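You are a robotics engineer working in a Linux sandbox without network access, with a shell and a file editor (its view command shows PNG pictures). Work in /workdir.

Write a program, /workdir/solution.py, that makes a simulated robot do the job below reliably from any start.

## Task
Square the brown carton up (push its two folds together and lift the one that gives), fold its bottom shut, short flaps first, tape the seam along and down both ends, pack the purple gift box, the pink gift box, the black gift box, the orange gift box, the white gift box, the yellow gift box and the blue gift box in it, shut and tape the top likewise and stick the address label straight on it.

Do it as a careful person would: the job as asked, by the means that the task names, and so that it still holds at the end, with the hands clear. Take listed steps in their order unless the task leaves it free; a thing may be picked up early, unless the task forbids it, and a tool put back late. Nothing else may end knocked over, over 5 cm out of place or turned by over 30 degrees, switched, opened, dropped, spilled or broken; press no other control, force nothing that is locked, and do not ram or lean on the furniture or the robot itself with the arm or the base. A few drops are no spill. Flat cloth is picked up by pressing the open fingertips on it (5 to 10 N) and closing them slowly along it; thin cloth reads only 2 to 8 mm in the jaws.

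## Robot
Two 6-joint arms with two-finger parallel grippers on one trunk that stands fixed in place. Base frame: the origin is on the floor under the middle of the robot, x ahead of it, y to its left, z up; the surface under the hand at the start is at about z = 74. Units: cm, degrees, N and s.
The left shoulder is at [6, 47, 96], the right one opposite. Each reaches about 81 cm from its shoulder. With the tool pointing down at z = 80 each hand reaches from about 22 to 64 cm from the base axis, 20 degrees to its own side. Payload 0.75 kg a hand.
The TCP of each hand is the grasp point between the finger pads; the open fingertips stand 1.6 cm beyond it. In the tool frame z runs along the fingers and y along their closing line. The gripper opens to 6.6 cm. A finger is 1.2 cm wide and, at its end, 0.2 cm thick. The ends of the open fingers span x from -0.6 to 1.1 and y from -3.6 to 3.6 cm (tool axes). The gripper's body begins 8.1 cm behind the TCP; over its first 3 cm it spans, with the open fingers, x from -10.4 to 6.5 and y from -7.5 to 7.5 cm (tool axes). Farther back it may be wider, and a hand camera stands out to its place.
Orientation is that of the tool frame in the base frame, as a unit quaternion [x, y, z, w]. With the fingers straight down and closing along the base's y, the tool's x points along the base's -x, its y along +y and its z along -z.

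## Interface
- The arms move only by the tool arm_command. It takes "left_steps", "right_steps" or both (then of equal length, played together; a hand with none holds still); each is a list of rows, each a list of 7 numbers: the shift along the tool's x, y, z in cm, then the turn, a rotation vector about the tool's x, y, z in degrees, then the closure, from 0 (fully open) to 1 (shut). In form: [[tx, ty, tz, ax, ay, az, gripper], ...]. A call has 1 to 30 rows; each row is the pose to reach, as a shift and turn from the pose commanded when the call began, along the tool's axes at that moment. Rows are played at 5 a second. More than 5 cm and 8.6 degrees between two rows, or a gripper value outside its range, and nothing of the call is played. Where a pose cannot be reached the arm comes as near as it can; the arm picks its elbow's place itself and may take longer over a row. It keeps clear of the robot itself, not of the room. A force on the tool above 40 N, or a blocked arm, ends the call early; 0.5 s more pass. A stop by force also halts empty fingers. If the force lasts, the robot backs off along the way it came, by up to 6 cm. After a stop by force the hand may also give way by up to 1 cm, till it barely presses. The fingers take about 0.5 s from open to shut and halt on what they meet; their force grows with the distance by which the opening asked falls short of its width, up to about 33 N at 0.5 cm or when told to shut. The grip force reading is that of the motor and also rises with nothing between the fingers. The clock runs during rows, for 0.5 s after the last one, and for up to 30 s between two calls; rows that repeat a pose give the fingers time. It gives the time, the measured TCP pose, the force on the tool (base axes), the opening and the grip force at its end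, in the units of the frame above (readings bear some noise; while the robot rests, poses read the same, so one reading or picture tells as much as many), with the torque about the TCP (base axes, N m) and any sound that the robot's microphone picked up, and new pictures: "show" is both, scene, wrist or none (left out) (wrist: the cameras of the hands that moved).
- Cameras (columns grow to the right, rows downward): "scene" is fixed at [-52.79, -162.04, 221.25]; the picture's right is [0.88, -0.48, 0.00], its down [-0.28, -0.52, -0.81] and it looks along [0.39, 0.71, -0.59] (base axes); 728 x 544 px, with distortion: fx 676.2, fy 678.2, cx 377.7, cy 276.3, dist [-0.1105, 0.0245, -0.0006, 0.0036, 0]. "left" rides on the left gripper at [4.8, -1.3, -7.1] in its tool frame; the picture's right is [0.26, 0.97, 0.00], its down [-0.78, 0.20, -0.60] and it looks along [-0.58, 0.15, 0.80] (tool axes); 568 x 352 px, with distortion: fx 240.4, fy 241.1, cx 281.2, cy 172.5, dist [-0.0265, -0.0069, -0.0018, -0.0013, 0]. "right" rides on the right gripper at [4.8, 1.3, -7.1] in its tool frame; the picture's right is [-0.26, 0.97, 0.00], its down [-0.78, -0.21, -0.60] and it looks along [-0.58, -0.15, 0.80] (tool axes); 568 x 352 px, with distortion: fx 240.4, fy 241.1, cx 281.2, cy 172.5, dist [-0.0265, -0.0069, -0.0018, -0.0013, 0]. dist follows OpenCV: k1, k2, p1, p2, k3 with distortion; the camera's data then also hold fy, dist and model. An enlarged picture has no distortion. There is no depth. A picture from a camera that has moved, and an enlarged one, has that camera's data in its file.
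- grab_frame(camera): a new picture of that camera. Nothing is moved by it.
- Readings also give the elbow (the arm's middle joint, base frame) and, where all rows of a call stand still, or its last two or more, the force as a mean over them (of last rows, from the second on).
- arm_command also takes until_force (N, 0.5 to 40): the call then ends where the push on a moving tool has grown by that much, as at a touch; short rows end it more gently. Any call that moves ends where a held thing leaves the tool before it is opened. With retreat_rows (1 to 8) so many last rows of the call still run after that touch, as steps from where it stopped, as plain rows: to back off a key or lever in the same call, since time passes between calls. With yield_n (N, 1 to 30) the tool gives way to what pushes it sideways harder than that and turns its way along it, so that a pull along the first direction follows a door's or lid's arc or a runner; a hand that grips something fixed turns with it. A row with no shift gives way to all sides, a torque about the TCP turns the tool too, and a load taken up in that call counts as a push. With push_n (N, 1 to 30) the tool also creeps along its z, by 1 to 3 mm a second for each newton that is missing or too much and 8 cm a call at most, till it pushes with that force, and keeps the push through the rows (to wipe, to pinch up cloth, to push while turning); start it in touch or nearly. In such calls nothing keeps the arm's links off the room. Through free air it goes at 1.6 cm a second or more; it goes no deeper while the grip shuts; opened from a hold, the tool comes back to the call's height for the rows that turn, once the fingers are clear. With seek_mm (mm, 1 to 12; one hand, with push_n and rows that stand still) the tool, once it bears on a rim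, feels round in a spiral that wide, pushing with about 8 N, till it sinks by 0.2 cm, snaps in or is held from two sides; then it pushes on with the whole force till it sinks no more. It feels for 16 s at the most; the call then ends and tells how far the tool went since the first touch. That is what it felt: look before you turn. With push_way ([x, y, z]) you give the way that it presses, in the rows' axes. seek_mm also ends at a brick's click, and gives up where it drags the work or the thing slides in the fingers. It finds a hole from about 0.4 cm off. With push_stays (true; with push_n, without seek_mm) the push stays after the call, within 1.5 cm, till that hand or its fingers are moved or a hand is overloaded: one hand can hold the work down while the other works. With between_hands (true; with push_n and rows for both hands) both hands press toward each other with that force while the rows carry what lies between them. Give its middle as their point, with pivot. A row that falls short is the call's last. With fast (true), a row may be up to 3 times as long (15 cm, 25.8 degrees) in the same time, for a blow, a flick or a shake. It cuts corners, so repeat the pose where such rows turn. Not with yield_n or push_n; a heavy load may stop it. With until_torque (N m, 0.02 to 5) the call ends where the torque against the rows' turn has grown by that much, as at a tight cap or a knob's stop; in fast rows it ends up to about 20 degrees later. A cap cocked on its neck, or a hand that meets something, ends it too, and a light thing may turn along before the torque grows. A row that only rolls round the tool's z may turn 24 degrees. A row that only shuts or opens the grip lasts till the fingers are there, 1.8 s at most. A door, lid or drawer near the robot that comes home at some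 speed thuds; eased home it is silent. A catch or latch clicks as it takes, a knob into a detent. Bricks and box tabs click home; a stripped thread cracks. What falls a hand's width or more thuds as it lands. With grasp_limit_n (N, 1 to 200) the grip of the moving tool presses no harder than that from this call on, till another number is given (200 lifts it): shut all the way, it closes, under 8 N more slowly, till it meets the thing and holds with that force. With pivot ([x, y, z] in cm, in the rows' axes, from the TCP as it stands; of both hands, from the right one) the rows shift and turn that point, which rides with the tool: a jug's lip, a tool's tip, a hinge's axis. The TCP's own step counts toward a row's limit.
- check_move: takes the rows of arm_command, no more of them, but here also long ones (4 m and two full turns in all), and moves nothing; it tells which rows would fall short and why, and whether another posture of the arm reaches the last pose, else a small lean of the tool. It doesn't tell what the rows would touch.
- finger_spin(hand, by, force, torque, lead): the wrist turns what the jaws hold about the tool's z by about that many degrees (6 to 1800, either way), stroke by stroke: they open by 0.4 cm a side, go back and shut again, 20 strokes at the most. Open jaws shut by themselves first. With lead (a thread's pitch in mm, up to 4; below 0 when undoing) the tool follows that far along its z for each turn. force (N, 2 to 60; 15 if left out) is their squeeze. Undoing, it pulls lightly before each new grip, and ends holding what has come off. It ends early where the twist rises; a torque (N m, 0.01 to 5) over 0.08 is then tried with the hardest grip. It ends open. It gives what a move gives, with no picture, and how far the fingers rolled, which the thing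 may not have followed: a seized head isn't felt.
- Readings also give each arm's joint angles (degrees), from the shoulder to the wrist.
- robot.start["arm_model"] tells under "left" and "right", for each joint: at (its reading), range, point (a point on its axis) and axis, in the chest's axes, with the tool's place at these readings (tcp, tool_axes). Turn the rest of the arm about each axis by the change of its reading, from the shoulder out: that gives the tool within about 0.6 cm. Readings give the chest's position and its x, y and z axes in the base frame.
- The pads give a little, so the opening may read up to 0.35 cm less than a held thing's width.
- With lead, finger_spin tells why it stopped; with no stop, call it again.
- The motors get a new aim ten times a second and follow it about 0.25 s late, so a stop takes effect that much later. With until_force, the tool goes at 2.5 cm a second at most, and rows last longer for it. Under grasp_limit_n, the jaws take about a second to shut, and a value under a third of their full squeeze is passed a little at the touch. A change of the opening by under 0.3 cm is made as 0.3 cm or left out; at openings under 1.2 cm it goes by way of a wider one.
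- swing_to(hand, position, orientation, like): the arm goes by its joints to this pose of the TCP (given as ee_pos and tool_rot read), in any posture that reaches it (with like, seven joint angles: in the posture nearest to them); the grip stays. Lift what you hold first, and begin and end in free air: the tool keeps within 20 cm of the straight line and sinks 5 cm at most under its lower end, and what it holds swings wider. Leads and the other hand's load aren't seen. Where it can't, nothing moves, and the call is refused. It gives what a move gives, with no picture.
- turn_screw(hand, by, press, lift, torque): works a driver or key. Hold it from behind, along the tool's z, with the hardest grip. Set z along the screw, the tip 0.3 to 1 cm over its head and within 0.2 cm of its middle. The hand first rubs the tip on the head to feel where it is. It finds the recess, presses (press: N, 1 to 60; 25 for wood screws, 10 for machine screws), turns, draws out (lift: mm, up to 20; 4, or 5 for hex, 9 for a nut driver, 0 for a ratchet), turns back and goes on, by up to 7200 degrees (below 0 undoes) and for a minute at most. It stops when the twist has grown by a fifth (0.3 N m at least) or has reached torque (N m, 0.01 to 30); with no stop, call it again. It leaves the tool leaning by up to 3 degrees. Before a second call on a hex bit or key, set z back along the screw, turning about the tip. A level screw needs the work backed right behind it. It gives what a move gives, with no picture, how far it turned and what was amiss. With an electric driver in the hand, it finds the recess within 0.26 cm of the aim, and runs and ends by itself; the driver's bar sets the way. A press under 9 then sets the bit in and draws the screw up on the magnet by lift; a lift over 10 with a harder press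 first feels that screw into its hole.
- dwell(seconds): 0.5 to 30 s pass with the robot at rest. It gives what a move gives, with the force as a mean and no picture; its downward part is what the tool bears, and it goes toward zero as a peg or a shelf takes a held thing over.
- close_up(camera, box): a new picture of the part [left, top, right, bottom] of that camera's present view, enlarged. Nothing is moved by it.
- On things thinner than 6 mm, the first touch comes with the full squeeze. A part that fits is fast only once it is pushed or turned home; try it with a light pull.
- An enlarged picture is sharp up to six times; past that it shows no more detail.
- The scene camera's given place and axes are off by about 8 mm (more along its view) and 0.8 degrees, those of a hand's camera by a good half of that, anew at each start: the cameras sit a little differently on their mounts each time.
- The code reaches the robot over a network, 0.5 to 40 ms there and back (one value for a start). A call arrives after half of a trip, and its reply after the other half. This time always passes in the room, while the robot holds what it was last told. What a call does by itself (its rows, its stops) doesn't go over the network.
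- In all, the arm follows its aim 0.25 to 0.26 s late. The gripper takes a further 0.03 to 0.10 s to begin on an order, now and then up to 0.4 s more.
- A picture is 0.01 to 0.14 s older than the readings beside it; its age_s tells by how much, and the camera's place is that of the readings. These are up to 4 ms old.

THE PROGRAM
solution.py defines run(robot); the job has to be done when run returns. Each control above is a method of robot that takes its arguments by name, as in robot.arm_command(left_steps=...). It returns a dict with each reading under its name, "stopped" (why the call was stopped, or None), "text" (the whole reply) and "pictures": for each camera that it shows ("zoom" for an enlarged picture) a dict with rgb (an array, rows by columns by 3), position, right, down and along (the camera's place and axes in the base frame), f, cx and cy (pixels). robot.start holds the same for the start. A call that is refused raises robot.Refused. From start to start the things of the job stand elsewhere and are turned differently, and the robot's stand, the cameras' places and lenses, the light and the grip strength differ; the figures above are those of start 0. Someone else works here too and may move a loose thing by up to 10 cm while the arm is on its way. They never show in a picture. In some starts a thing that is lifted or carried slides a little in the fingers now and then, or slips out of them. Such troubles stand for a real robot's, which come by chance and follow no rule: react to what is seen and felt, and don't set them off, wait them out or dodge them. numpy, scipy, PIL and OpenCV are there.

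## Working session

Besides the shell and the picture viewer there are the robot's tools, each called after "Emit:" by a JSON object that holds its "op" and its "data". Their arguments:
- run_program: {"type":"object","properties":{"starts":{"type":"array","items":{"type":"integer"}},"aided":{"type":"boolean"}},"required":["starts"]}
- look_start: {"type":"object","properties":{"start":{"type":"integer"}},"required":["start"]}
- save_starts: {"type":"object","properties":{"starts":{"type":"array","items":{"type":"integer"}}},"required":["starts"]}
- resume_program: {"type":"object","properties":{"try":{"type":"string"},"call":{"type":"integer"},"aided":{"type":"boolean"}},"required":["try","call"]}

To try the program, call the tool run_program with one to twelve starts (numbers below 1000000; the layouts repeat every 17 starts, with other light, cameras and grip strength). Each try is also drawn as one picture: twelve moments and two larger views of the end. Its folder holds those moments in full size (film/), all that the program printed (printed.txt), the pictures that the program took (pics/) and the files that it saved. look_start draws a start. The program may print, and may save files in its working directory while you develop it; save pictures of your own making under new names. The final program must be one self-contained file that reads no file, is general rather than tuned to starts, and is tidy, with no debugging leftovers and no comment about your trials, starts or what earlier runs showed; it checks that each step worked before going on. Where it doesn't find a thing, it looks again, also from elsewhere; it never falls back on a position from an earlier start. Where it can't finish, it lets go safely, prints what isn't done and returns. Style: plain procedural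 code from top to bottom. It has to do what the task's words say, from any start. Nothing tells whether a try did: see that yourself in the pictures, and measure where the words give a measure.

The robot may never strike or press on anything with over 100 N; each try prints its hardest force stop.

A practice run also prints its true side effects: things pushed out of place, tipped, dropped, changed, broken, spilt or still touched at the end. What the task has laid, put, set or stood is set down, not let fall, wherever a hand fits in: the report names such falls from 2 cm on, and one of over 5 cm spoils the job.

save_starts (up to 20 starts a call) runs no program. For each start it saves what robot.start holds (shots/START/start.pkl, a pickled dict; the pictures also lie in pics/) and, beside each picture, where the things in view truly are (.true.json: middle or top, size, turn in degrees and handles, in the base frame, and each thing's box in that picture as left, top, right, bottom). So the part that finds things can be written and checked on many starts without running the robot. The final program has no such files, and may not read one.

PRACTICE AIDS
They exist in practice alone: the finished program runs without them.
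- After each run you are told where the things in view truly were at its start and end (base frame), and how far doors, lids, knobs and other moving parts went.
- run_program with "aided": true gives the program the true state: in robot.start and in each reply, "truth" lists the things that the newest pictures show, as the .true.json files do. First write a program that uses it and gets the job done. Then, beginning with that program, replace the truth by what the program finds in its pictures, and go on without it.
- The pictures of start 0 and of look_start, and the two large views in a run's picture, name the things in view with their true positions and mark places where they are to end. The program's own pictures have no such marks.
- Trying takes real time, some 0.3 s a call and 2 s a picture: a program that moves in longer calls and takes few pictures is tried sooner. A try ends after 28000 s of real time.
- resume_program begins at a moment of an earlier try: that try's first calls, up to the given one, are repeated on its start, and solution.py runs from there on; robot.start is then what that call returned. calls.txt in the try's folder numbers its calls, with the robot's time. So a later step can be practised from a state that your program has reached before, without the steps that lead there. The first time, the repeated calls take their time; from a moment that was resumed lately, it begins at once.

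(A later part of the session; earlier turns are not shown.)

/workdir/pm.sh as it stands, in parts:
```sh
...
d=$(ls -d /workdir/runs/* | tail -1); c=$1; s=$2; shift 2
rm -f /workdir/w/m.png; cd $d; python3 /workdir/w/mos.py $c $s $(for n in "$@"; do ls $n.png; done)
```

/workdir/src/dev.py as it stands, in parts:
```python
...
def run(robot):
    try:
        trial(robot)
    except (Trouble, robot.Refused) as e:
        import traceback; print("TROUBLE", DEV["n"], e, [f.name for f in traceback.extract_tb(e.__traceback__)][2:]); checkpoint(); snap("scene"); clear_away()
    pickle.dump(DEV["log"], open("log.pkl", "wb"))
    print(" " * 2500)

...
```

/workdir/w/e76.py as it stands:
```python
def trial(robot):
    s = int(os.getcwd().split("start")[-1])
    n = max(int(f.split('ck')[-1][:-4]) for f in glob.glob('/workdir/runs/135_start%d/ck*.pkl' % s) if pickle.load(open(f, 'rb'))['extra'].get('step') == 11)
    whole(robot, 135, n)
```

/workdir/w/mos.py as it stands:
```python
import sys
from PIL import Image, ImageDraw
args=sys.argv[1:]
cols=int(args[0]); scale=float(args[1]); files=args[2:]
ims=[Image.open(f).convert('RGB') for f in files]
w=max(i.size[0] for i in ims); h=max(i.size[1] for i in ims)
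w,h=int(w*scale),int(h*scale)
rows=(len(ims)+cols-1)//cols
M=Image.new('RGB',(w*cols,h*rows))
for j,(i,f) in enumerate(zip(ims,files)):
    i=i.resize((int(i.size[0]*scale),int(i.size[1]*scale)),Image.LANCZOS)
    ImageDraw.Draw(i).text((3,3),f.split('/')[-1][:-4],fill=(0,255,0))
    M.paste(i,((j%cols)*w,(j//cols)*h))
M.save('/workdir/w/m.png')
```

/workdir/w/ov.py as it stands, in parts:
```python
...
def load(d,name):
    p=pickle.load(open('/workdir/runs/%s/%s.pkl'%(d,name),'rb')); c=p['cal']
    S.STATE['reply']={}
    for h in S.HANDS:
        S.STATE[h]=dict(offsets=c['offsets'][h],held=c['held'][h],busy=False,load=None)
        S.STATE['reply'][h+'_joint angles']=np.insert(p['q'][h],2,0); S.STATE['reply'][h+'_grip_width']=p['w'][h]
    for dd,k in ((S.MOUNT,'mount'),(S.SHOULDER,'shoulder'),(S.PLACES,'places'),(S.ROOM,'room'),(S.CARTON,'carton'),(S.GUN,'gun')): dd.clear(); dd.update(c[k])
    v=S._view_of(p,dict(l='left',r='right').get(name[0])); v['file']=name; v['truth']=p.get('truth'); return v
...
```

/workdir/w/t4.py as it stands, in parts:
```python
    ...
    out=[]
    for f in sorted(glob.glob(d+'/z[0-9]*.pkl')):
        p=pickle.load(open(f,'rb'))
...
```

View /workdir/w/m.png

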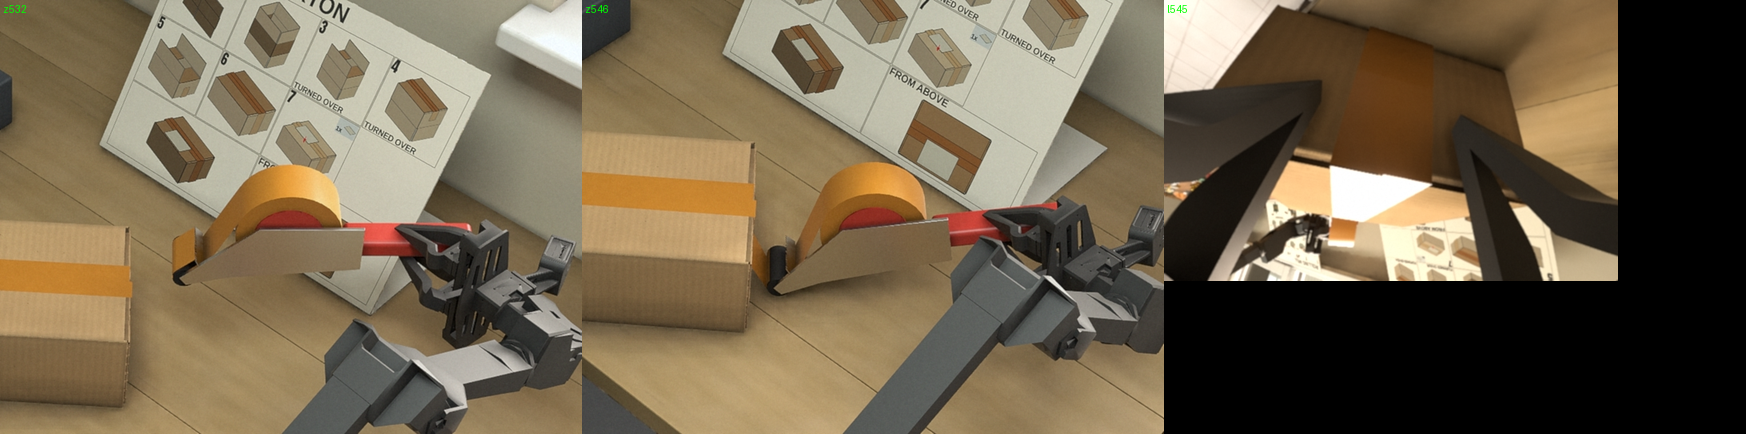

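```bash
cd /workdir && python3 - <<'E'
import glob,pickle,os,subprocess
out=[]
for s in (300,302,304,309):
    d='runs/135_start%d'%s
    fs=sorted(glob.glob(d+'/z[0-9]*.pkl'),key=lambda f:int(os.path.basename(f)[1:-4]))
    g=[f for f in fs if (lambda c:'gun' not in c['places'] and c['gun'].get('home') is not None)(pickle.load(open(f,'rb'))['cal'])]
    out+=[f.replace('.pkl','.png') for f in (g[len(g)//2-1],g[-1])]
subprocess.run(['python3','w/mos.py','4','0.6']+out)
E
```

```text
(no output)
```

View /workdir/w/m.png

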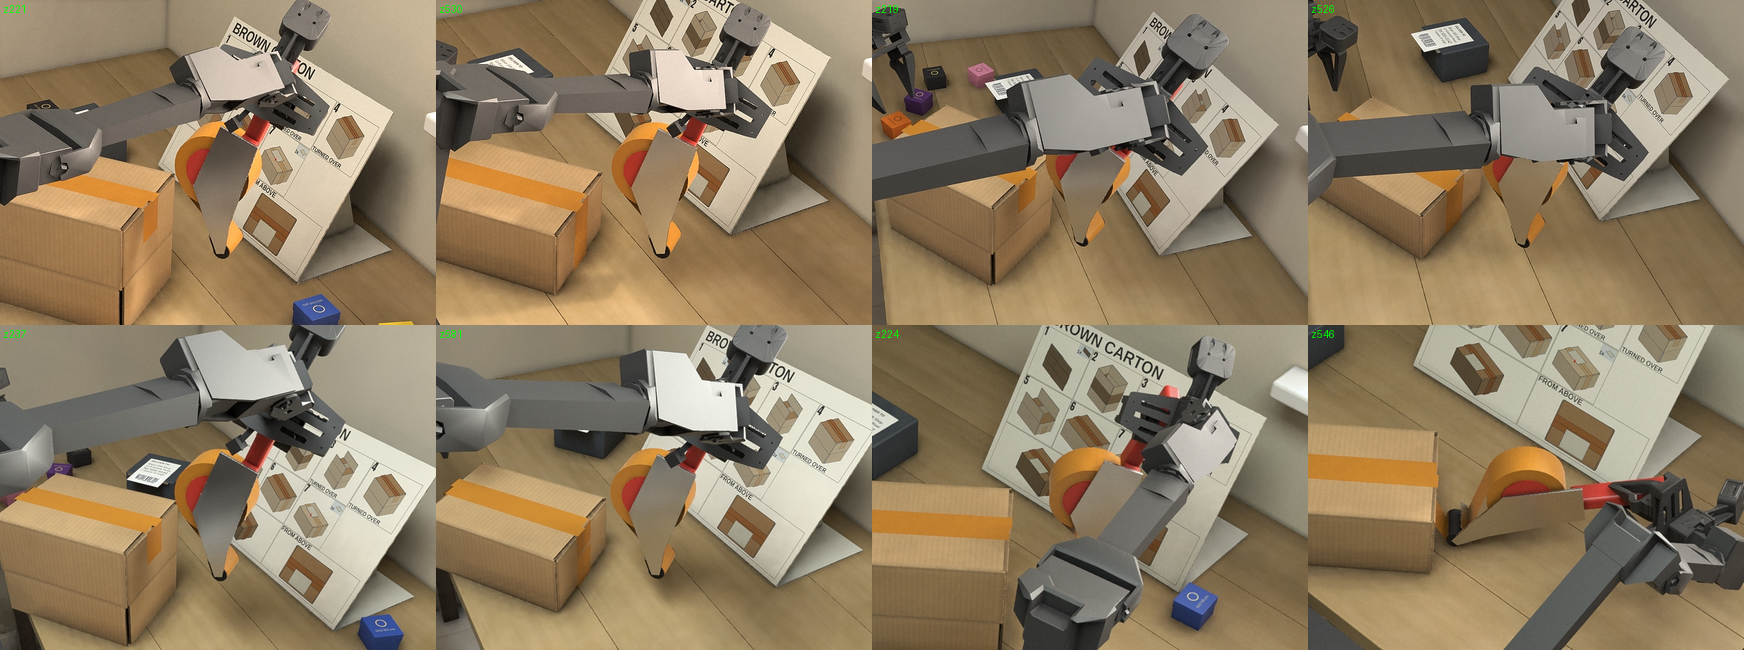

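```bash
cd /workdir; cat parts.txt; wc -l src/*.py; cat mk.sh; cat w/all.py
```

```text
src/base.py src/motion.py src/room.py src/vision.py src/shapes.py src/survey.py src/gifts.py src/carton.py src/setup.py src/flaps.py src/tape.py src/pack.py src/label.py src/main.py
   124 src/base.py
   114 src/carton.py
   146 src/dev.py
   126 src/flaps.py
   233 src/gifts.py
   169 src/label.py
    44 src/main.py
   208 src/motion.py
   126 src/motion0.py
   216 src/motion1.py
    91 src/pack.py
   216 src/room.py
   257 src/setup.py
    54 src/shapes.py
   362 src/survey.py
   348 src/tape.py
   248 src/vision.py
  3082 total
#!/bin/bash
# usage: mk.sh files...   (dev build: final sources + dev helpers + the given files)
cd /workdir; cat $(cat parts.txt) src/dev.py "$@" > /workdir/solution.py && python3 -m py_compile /workdir/solution.py && wc -l /workdir/solution.py

def trial(robot):
    whole(robot)
```

```bash
cd /workdir; cat src/base.py src/motion.py src/room.py
```

```text
import numpy as np
import cv2
from scipy.optimize import linear_sum_assignment
from scipy.spatial.transform import Rotation

HANDS = ("left", "right")
X, Y, UP = np.eye(3)
TABLE = 74.0
UPPER_ARM, FOREARM, HAND_LENGTH, ELBOW_OFFSET = 30.6, 30.0, 20.0, 11.27
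JOINT_LOW = np.array([-175.0, -104.0, 2.0, -175.0, -105.0, -175.0])
JOINT_HIGH = np.array([175.0, 70.0, 178.0, 175.0, 126.0, 175.0])
SIDE = {"left": 1.0, "right": -1.0}
SHOULDER_PLAN = np.array([6.0, 47.0, 96.0])
SHOULDER = {hand: SHOULDER_PLAN * (1, SIDE[hand], 1) for hand in HANDS}


def vec(*values):
    return np.array(values, float)


def unit(v):
    v = np.asarray(v, float)
    return v / np.linalg.norm(v)


def turn(axis, degrees):
    return Rotation.from_rotvec(unit(axis) * np.radians(degrees)).as_matrix()


def pose(position, axes=None):
    T = np.eye(4)
    T[:3, 3] = position
    if axes is not None:
        T[:3, :3] = axes
    return T


def inv(T):
    return pose(-T[:3, :3].T @ T[:3, 3], T[:3, :3].T)


def apply(T, points):
    return np.asarray(points, float) @ T[:3, :3].T + T[:3, 3]


def rotvec(R):
    return np.degrees(Rotation.from_matrix(R).as_rotvec())


def from_rotvec(v):
    return Rotation.from_rotvec(np.radians(v)).as_matrix()


def tool_axes(along, closing):
    """Tool frame with the fingers along `along`, closing as near to `closing` as can be."""
    z = unit(along)
    y = unit(np.asarray(closing, float) - z * np.dot(closing, z))
    return np.column_stack([np.cross(y, z), y, z])


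def heading(degrees):
    return vec(np.cos(np.radians(degrees)), np.sin(np.radians(degrees)), 0.0)


def bearing_of(direction):
    return np.degrees(np.arctan2(direction[1], direction[0]))


def wrap(degrees, period=360.0):
    return (degrees + period / 2) % period - period / 2


def blend(A, B, t):
    return pose(A[:3, 3] + t * (B[:3, 3] - A[:3, 3]),
                A[:3, :3] @ from_rotvec(t * rotvec(A[:3, :3].T @ B[:3, :3])))


def rot_x(d):
    c, s = np.cos(np.radians(d)), np.sin(np.radians(d))
    return np.array([[1, 0, 0], [0, c, -s], [0, s, c]])


def rot_y(d):
    c, s = np.cos(np.radians(d)), np.sin(np.radians(d))
    return np.array([[c, 0, s], [0, 1, 0], [-s, 0, c]])


def rot_z(d):
    c, s = np.cos(np.radians(d)), np.sin(np.radians(d))
    return np.array([[c, -s, 0], [s, c, 0], [0, 0, 1]])


def arm_frames(hand, q):
    """Elbow, wrist and tool pose for the six joint angles."""
    s = SIDE[hand]
    waist = rot_z(-s * q[0])
    elbow = SHOULDER[hand] + waist @ rot_y(q[1] + ELBOW_OFFSET) @ UP * UPPER_ARM
    fore = waist @ rot_y(q[1] + q[2])
    wrist = elbow + fore @ UP * FOREARM
    axes = fore @ rot_z(-s * q[3]) @ rot_y(q[4]) @ rot_z(-s * q[5])
    return elbow, wrist, pose(wrist + axes[:, 2] * HAND_LENGTH, axes)


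def arm_postures(hand, T):
    """Both wrist postures (elbow up) that give this tool pose, each with its margin to the joint limits."""
    s = SIDE[hand]
    w = T[:3, 3] - T[:3, 2] * HAND_LENGTH - SHOULDER[hand]
    reach = np.linalg.norm(w)
    cosine = (reach ** 2 - UPPER_ARM ** 2 - FOREARM ** 2) / (2 * UPPER_ARM * FOREARM)
    if abs(cosine) > 1:
        return []
    bend = np.arccos(cosine)
    upper = np.degrees(np.arctan2(np.hypot(w[0], w[1]), w[2])
                       - np.arctan2(FOREARM * np.sin(bend), UPPER_ARM + FOREARM * cosine))
    q = [-s * np.degrees(np.arctan2(w[1], w[0])), upper - ELBOW_OFFSET, np.degrees(bend) + ELBOW_OFFSET]
    M = (rot_z(-s * q[0]) @ rot_y(q[1] + q[2])).T @ T[:3, :3]
    pitch = np.degrees(np.arccos(np.clip(M[2, 2], -1, 1)))
    first, last = np.degrees(np.arctan2(M[1, 2], M[0, 2])), np.degrees(np.arctan2(M[2, 1], -M[2, 0]))
    out = []
    for a, b, c in ((first, pitch, last), (wrap(first + 180), -pitch, wrap(last + 180))):
        full = np.array(q + [-s * a, b, -s * c])
        margin = min((full - JOINT_LOW).min(), (JOINT_HIGH - full).min(), np.degrees(bend) - 10)
        out.append((full, margin))
    return out


# ---------------------------------------------------------------- arms

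FRICTION = vec(0.12, 0.35, 0.37, 0.12, 0.16, 0.23)
SAG_GAIN = vec(0.0, 0.155, 0.08, 0.8, 0.4, 1.0)
SAG_BIAS = vec(0.0, 0.15, 0.0, 0.0, 0.0, 0.0)
GIVE = vec(1.0, 0.3, 0.45, 3.0, 1.5, 3.0)
TIP = vec(0.25, 0.0, 1.6)
STATE = {}


class Trouble(Exception):
    """A step cannot be done or did not work."""


def joint_lines(hand, q):
    """The six joint axes, a point on each, and the tool pose."""
    elbow, wrist, T = arm_frames(hand, q)
    s = SIDE[hand]
    waist = rot_z(-s * q[0])
    fore = waist @ rot_y(q[1] + q[2])
    axes = np.array([-s * UP, waist[:, 1], waist[:, 1], -s * fore[:, 2],
                     (fore @ rot_z(-s * q[3]))[:, 1], -s * T[:3, 2]])
    return axes, np.array([SHOULDER[hand], SHOULDER[hand], elbow, wrist, wrist, wrist]), T


def torques(axes, points, place, force):
    return (np.cross((place - points) / 100, force) * axes).sum(1)


def lead(hand, q, slack, press):
    """By how much the joints' aim must lead them, against weight, friction and what the tool presses on."""
    axes, points, T = joint_lines(hand, q)
    weight = np.zeros(6)
    for kg, centre, joints in ((0.8, 0.3 * points[1] + 0.7 * points[2], 2), (0.75, 0.4 * points[2] + 0.6 * points[3], 3),
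                               (0.9, apply(T, (-1, 0, -13)), 6)):
        weight[:joints] += torques(axes, points, centre, -9.81 * kg * UP)[:joints]
    sag = SAG_BIAS + SAG_GAIN * weight
    friction = FRICTION + vec(0, 0.53 * abs(sag[1]), 0, 0, 0, 0)
    loads = [load for load in (STATE[hand]["load"], press) if load is not None]
    return friction * slack - sag + GIVE * sum(torques(axes, points, apply(T, p), f) for p, f in loads)


def motor_angles(hand):
    return np.delete(STATE["reply"][hand + "_joint angles"], 2)


def joints(hand):
    return motor_angles(hand) + STATE[hand]["offsets"]


def at(hand):
    return arm_frames(hand, joints(hand))[2]


def motor_pose(hand, q):
    """The pose that the robot has to be given for these joint angles."""
    return shifted(arm_frames(hand, q - STATE[hand]["offsets"])[2], SHOULDER_PLAN * (1, SIDE[hand], 1) - SHOULDER[hand])


def opening(hand):
    return STATE["reply"][hand + "_grip_width"]


def goal(hand):
    return STATE[hand]["goal"]


def shifted(T, shift):
    return pose(T[:3, 3] + shift, T[:3, :3])


def lag(hand, point=TIP):
    return apply(at(hand), point) - apply(goal(hand), point)


def put(point, place, axes):
    """The tool pose with these axes that brings this point of the tool to that place."""
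    return pose(np.asarray(place, float) - axes @ np.asarray(point, float), axes)


def lean(direction, degrees):
    return -UP * np.cos(np.radians(degrees)) + unit(direction) * np.sin(np.radians(degrees))


def posture(hand, T, near):
    """The joint angles for this pose that lie nearest to `near`, and their margin to the limits."""
    postures = arm_postures(hand, T)
    if not postures:
        return near, -99.0
    return min(postures, key=lambda p: np.abs(p[0] - near).sum())


def call(name, **arguments):
    reply = getattr(STATE["robot"], name)(**arguments)
    if "left_ee_pos" in reply:
        STATE["reply"] = reply
    return reply


def begin(robot):
    STATE.update(robot=robot, reply=robot.start, edge=30.0)
    for hand in HANDS:
        STATE[hand] = dict(offsets=np.zeros(6), grip=0.0, busy=False, load=None, gift=None, held=np.zeros((0, 4)), slack=np.zeros(6))
        STATE[hand].update(q=joints(hand), goal=at(hand), aim=at(hand))


def swing(hand, q):
    """Goes straight by the joints to these angles; it also puts the known aim in step with the robot's."""
    arm = STATE[hand]
    slack = np.clip((q - joints(hand)) / 0.5, -1, 1)
    aimed = q + lead(hand, q, slack, None)
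    aim = motor_pose(hand, aimed)
    reply = call("swing_to", hand=hand, position=aim[:3, 3].tolist(), like=np.insert(aimed - arm["offsets"], 2, 0.0).tolist(),
                 orientation=Rotation.from_matrix(aim[:3, :3]).as_quat().tolist())
    arm.update(goal=arm_frames(hand, q)[2], q=q, slack=slack, aim=aim)
    return not reply["stopped"]


def halt(stopped):
    """A stop changes the robot's aim for both hands: the stopped ones stay where they are, and the other takes up its goal again."""
    STATE["stop"] = STATE["reply"]["stopped"] or "out of reach"
    print("stopped:", STATE["stop"])
    for hand in HANDS:
        STATE[hand]["halted"] = at(hand)
        swing(hand, joints(hand) if hand in stopped else STATE[hand]["q"])
    return False


def steps_needed(starts, ends, cm, degrees):
    steps = [inv(A) @ B for A, B in zip(starts, ends)]
    longest = max(max(np.linalg.norm(s[:3, 3]) / cm, np.linalg.norm(rotvec(s[:3, :3])) / degrees) for s in steps)
    return max(1, int(np.ceil(longest - 1e-6)))


def within_reach(hand, T):
    """This pose, drawn up to 4 cm toward the shoulder if the arm is too short for it."""
    wrist = apply(T, -HAND_LENGTH * UP) - SHOULDER[hand]
    return shifted(T, -unit(wrist) * np.clip(np.linalg.norm(wrist) - (UPPER_ARM + FOREARM - 0.6), 0, 4))


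def next_row(hand, last, T, press):
    T = within_reach(hand, T)
    q, margin = posture(hand, T, last["q"])
    if margin < -3:
        raise Trouble("the %s hand cannot reach %s" % (hand, T[:3, 3].round()))
    slack = np.clip(last["slack"] + (q - last["q"]) / 0.15, -1, 1)
    return dict(goal=T, q=q, slack=slack, aim=motor_pose(hand, q + lead(hand, q, slack, press)))


def plan_rows(ways, cm, degrees, press):
    """Cuts the hands' ways into short rows that are played together."""
    rows = [{hand: STATE[hand] for hand in ways}]
    for k in range(max(len(way) for way in ways.values())):
        starts = {hand: rows[-1][hand]["goal"] for hand in ways}
        ends = {hand: way[min(k, len(way) - 1)] for hand, way in ways.items()}
        count = steps_needed(starts.values(), ends.values(), cm, degrees)
        for i in range(count):
            last, row = rows[-1], {}
            for hand in ways:
                pressing = press[hand][k] if isinstance(press.get(hand), list) else press.get(hand)
                row[hand] = next_row(hand, last[hand], blend(starts[hand], ends[hand], (i + 1) / count), pressing)
            parts = steps_needed([last[hand]["aim"] for hand in ways], [row[hand]["aim"] for hand in ways], 4.8, 8.3)
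            rows += [{hand: dict(row[hand], aim=blend(last[hand]["aim"], row[hand]["aim"], (j + 1) / parts)) for hand in ways}
                     for j in range(parts)]
    return rows[1:]


def move(left=None, right=None, cm=3.0, degrees=6.5, press=None, hold=0, **options):
    """Takes the hands through poses in straight lines. `press` gives, by hand, a point of the tool and its force."""
    ways = {hand: way if isinstance(way, list) else [way] for hand, way in zip(HANDS, (left, right)) if way is not None}
    rows = plan_rows(ways, cm, degrees, press or {})
    rows += rows[-1:] * hold
    for first in range(0, len(rows), 30):
        part, steps = rows[first:first + 30], {}
        for hand in ways:
            relative = [inv(STATE[hand]["aim"]) @ row[hand]["aim"] for row in part]
            steps[hand + "_steps"] = [[*T[:3, 3].tolist(), *rotvec(T[:3, :3]).tolist(), STATE[hand]["grip"]] for T in relative]
        reply = call("arm_command", **steps, **options)
        for hand in ways:
            STATE[hand].update(part[-1][hand])
        if reply["stopped"] or "out of reach" in reply["text"]:
            return halt(ways)
    return True


def land(hand, T):
    """Lowers the hand slowly to this pose, or till it touches."""
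    move(**{hand: T}, cm=0.25, until_force=15)


def fingers(hand, closure, rows=3, **options):
    STATE[hand]["grip"] = closure
    call("arm_command", **{hand + "_steps": [[0, 0, 0, 0, 0, 0, closure]] * rows}, **options)


def follow(hand, way):
    """For each posture that the way can begin in: the joint angles all along it, and their least margin to the limits."""
    for q, margin in arm_postures(hand, way[0]):
        postures = [q]
        for A, B in zip(way, way[1:]):
            count = steps_needed([A], [B], 3.0, 6.0) if margin > -5 else 0
            for i in range(count):
                q, room = posture(hand, blend(A, B, (i + 1) / count), postures[-1])
                margin = min(margin, room, 40 - np.abs(q - postures[-1]).max())
                postures.append(q)
        yield postures, margin


# ---------------------------------------------------------------- keeping clear

ROOM = {}
BERTH = 3.0


def prism(T, outline, low, high):
    """A convex solid: the corners of its lower and upper face, anticlockwise. Over eight corners a face, it counts as round."""
    outline = np.asarray(outline, float)
    return np.array([apply(T, np.column_stack([outline, np.full(len(outline), z)])) for z in (low, high)])


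def block(T, low, high):
    return prism(T, [(low[0], low[1]), (high[0], low[1]), (high[0], high[1]), (low[0], high[1])], low[2], high[2])


def drum(T, centre, radius, low, high, corners=32):
    angles = np.linspace(0, 2 * np.pi, corners, endpoint=False)
    return prism(T, np.column_stack([np.cos(angles), np.sin(angles)]) * radius + centre[:2], low, high)


def stand_solids(margin=0.0):
    return [block(np.eye(4), (-24, -61, 77), (17.6 + margin, 61, 83.8 + margin)), block(np.eye(4), (-24, -7, 70), (-8, 7, 165))]


def furnish():
    """The robot's stand, the table and the walls, as blocks that the arms keep out of."""
    here = np.eye(4)
    ROOM.update(table=[block(here, (10, -120, 60), (100, 90, TABLE))],
                room=[block(here, (85, -120, 60), (100, 90, 200)), block(here, (-40, 64, 60), (100, 90, 200))],
                neighbour=[block(here, (20, -120, 60), (100, -66, 92)), block(here, (55, -120, 60), (100, -62, 112))],
                stand=stand_solids(1.5))


def hand_balls(hand):
    """Balls that cover the hand, in the tool's frame: a centre and a radius each."""
    half = opening(hand) / 2
    fingers_ = [(0.25 + edge * (0.25 + 0.18 * back), side * (half + 0.1 + 0.17 * back), 1.6 - back, 0.3 + 0.19 * back)
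                for side in (1, -1) for edge in (1, -1) for back in (0.25, 1.2, 2.3, 3.6, 5.0, 6.6)]
    rail = [(0, y, -8.8, 2.4) for y in (-5.6, -2.8, 0, 2.8, 5.6)]
    return np.array(fingers_ + rail + [(4.8, -1.3 * SIDE[hand], -8.2, 2.5), (-8.5, 0, -12, 3.4), (-4.5, 0, -12.3, 3),
                                       (0, 0, -13, 3.8), (0, 0, -19, 4)])


def balls_along(first, last, count, radius):
    return np.column_stack([np.linspace(first, last, count), np.full(count, radius)])


def arm_balls(hand, q):
    """Balls that cover the hand, what it holds and the arm, in the base frame; the last five are the arm's foot."""
    elbow, wrist, T = arm_frames(hand, q)
    balls = np.vstack([hand_balls(hand), STATE[hand]["held"]])
    knee = SHOULDER[hand] + rot_z(-SIDE[hand] * q[0]) @ rot_y(q[1]) @ UP * 30
    return np.vstack([np.column_stack([apply(T, balls[:, :3]), balls[:, 3]]), balls_along(wrist, elbow, 7, 4.5)[1:],
                      balls_along(knee, SHOULDER[hand], 7, 4.0)[:6], balls_along(SHOULDER[hand], SHOULDER[hand] - 8 * UP, 2, 8.5)])


def other(hand):
    return HANDS[hand == "left"]


def ruler(blocks):
    """A function that tells the gaps between each of these blocks and some balls."""
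    blocks = np.array(blocks)
    edges = np.stack([blocks[:, 0, 1], blocks[:, 0, 3], blocks[:, 1, 0]], 1) - blocks[:, :1, 0]
    centres, sizes = blocks.mean((1, 2)), np.linalg.norm(edges, axis=2)
    axes = (edges / sizes[..., None]).transpose(0, 2, 1)

    def gaps(balls):
        beyond = np.abs((balls[:, :3] - centres[:, None]) @ axes) - sizes[:, None] / 2
        return np.linalg.norm(beyond.clip(0), axis=2) + beyond.max(2).clip(max=0) - balls[:, 3]

    return gaps


def blocks_but(ignore):
    return [solid for name, solids in ROOM.items() if name not in ignore for solid in solids]


def gauge(hand, ignore=()):
    """A function that tells, for joint angles, the gap between this arm and each block, and last the other arm or its own foot."""
    outside, beside = ruler(blocks_but(ignore)), arm_balls(hand, joints(hand))[-2:]
    if other(hand) not in ignore:
        beside = np.vstack([beside, arm_balls(other(hand), joints(other(hand))) + (0, 0, 0, 1)])

    def gaps(q):
        balls = arm_balls(hand, q)[:-5]
        apart = np.linalg.norm(balls[:, None, :3] - beside[:, :3], axis=2) - balls[:, 3:] - beside[:, 3]
        return np.append(outside(balls).min(1), apart.min())

    return gaps


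def sweep(a, b):
    """About how far the hand goes between two postures, in cm."""
    return np.abs(b - a) @ vec(0.9, 0.9, 0.7, 0.35, 0.35, 0.2)


def lever(hand, q):
    """How far out from the line between the finger pads the hand's load hangs."""
    axes, load = arm_frames(hand, q)[2][:3, :3], STATE[hand]["load"]
    return 0.0 if load is None else abs(np.cross(axes @ load[0], UP) @ axes[:, 1])


def stops_between(hand, first, last, count):
    """Postures scattered about the way between two others, those that make the shortest detour first."""
    chance = np.random.default_rng(count)
    stops, ends = [], [arm_frames(hand, q)[2] for q in (first, last)]
    for t, wide in zip(chance.uniform(-0.2, 1.2, count).clip(0, 1), chance.uniform(0.2, 1.3, count)):
        between, T = first + t * (last - first), shifted(blend(*ends, t), wide * (12 * UP + 10 * chance.normal(size=3)))
        stops += [between + wide * chance.normal(size=6) * (25, 30, 30, 30, 30, 25), posture(hand, T, between)[0]]
    stops = [q for q in stops if (q > JOINT_LOW + 12).all() and (q < JOINT_HIGH - 4).all() and abs(q[4]) > 10 and 25 < q[2] < 150]
    return sorted(stops, key=lambda q: sweep(first, q) + sweep(q, last))


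def route(hand, first, last):
    """Postures by which the arm gets from one to the other without touching anything or letting a load swing in the fingers.
    Chains of stops grow from both ends till two of them meet."""
    room = gauge(hand)
    gaps = lambda q: np.append(room(q), BERTH + 5 - lever(hand, q))
    free = lambda a, b: all((gaps(q) >= need).all() for q in np.linspace(a, b, 3 + int(sweep(a, b) / 2.5)))
    for berth, count in ((BERTH, 700), (1.5, 2000)):
        need, trees = np.minimum(berth, np.minimum(gaps(first), gaps(last)) - 0.3), ([[first]], [[last]])
        if free(first, last):
            return [last]
        for stop in (q for q in stops_between(hand, first, last, count) if (gaps(q) >= need + berth / 3).all()):
            nearest = [tree[:1] + sorted(tree[1:], key=lambda chain: sweep(chain[-1], stop) + 8 * len(chain))[:5] for tree in trees]
            ahead, behind = (next((chain + [stop] for chain in chains if free(chain[-1], stop)), None) for chains in nearest)
            if ahead and behind:
                return ahead[1:] + behind[-2::-1]
            for tree, chain in zip(trees, (ahead, behind)):
                tree += [chain] if chain else []
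    raise Trouble("the %s arm has no free way" % hand)


def glide(hand, first, last):
    """Swings between two postures; in parts where the tool would stray far from the straight line, or the robot finds no way."""
    postures = np.linspace(first, last, 13)
    path = np.array([arm_frames(hand, q)[2][:3, 3] for q in postures])
    stray = np.linalg.norm(path - np.linspace(path[0], path[-1], 13), axis=1).max()
    if stray < 14 and path[:, 2].min() > path[[0, -1], 2].min() - 3:
        try:
            return swing(hand, last) or halt([hand])
        except STATE["robot"].Refused:
            if sweep(first, last) < 15:
                return move(**{hand: [arm_frames(hand, q)[2] for q in postures[3::3]]})
    middle = next((postures[k] for k in (6, 5, 7, 4, 8) if abs(postures[k, 4]) > 10), postures[6])
    return glide(hand, first, middle) and glide(hand, middle, last)


def travel(hand, q):
    """Takes the arm through free air to these joint angles. If it meets something, it rises and plans its way anew."""
    for attempt in range(3):
        stops = [joints(hand)] + route(hand, joints(hand), q)
        if all(glide(hand, first, last) for first, last in zip(stops, stops[1:])):
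            return
        if "force" in STATE["stop"] or "blocked" in STATE["stop"]:
            if attempt or posture(hand, shifted(at(hand), 5 * UP), joints(hand))[1] < 0:
                break
            move(**{hand: shifted(at(hand), 5 * UP)}, cm=1.0)
    raise Trouble("the %s arm met something on its way" % hand)


def rate(hand, ways, ignore=(), reach=12.0, gap=1.5):
    """Of these ways, the first that the arm can follow with room to spare, else the best one: its merit (1 at best,
    below 0 if it cannot be followed), its number, the way itself and the posture that it begins in."""
    gaps, best = gauge(hand, ignore), (-9.0, None, None, None)
    for number, way in enumerate(ways):
        for postures, margin in follow(hand, way):
            if margin > -2.8 and margin / reach > best[0]:
                merit = min(margin / reach, min(gaps(q).min() for q in postures) / gap, 1.0)
                best = max(best, (merit - sweep(joints(hand), postures[0]) / 5000, number, way, postures[0]), key=lambda item: item[0])
        if best[0] > 0.93:
            break
    return best


def choose(hand, ways, ignore=(), reach=12.0, gap=1.5):
    merit, _, way, q = rate(hand, ways, ignore, reach, gap)
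    if merit < -0.3:
        raise Trouble("the %s hand cannot get there" % hand)
    return way, q


def set_out(hand, ways, ignore=(), reach=12.0, gap=1.5):
    """Chooses one of the ways and takes the arm to its first pose."""
    way, q = choose(hand, ways, ignore, reach, gap)
    travel(hand, q)
    return way


def set_out_both(ways, ignore=(), reach=12.0, gap=1.5):
    """Chooses a way for each hand, so that the two can be played together, and takes the arms to their first poses."""
    rated = [sorted((rate(hand, [way], (*ignore, other(hand)), reach, gap) for way in ways[hand]), key=lambda item: -round(item[0], 1))[:8]
             for hand in HANDS]
    bodies = [[np.array([arm_balls(hand, posture(hand, T, item[3])[0]) for T in item[2]]) for item in items if item[0] > -0.3]
              for hand, items in zip(HANDS, rated)]
    best = -0.3, None
    for left, a in zip(rated[0], bodies[0]):
        for right, b in zip(rated[1], bodies[1]):
            apart = np.linalg.norm(a[:, :, None, :3] - b[:, None, :, :3], axis=3) - a[:, :, None, 3] - b[:, None, :, 3]
            merit = min(left[0], right[0], apart.min() / 1.5)
            best = (merit, (left, right)) if merit > best[0] + 0.08 else best
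    if best[1] is None:
        raise Trouble("the hands cannot get there together")
    for hand, item in zip(HANDS, best[1]):
        travel(hand, item[3])
    return [item[2] for item in best[1]]


def facing(hand, place, along, roll=0.0):
    """Tool axes with the fingers this way and the camera toward the shoulder, then rolled."""
    outward = unit((np.asarray(place) - SHOULDER[hand]) * (1, 1, 0))
    return tool_axes(along, np.cross(UP, outward)) @ rot_z(roll)
```

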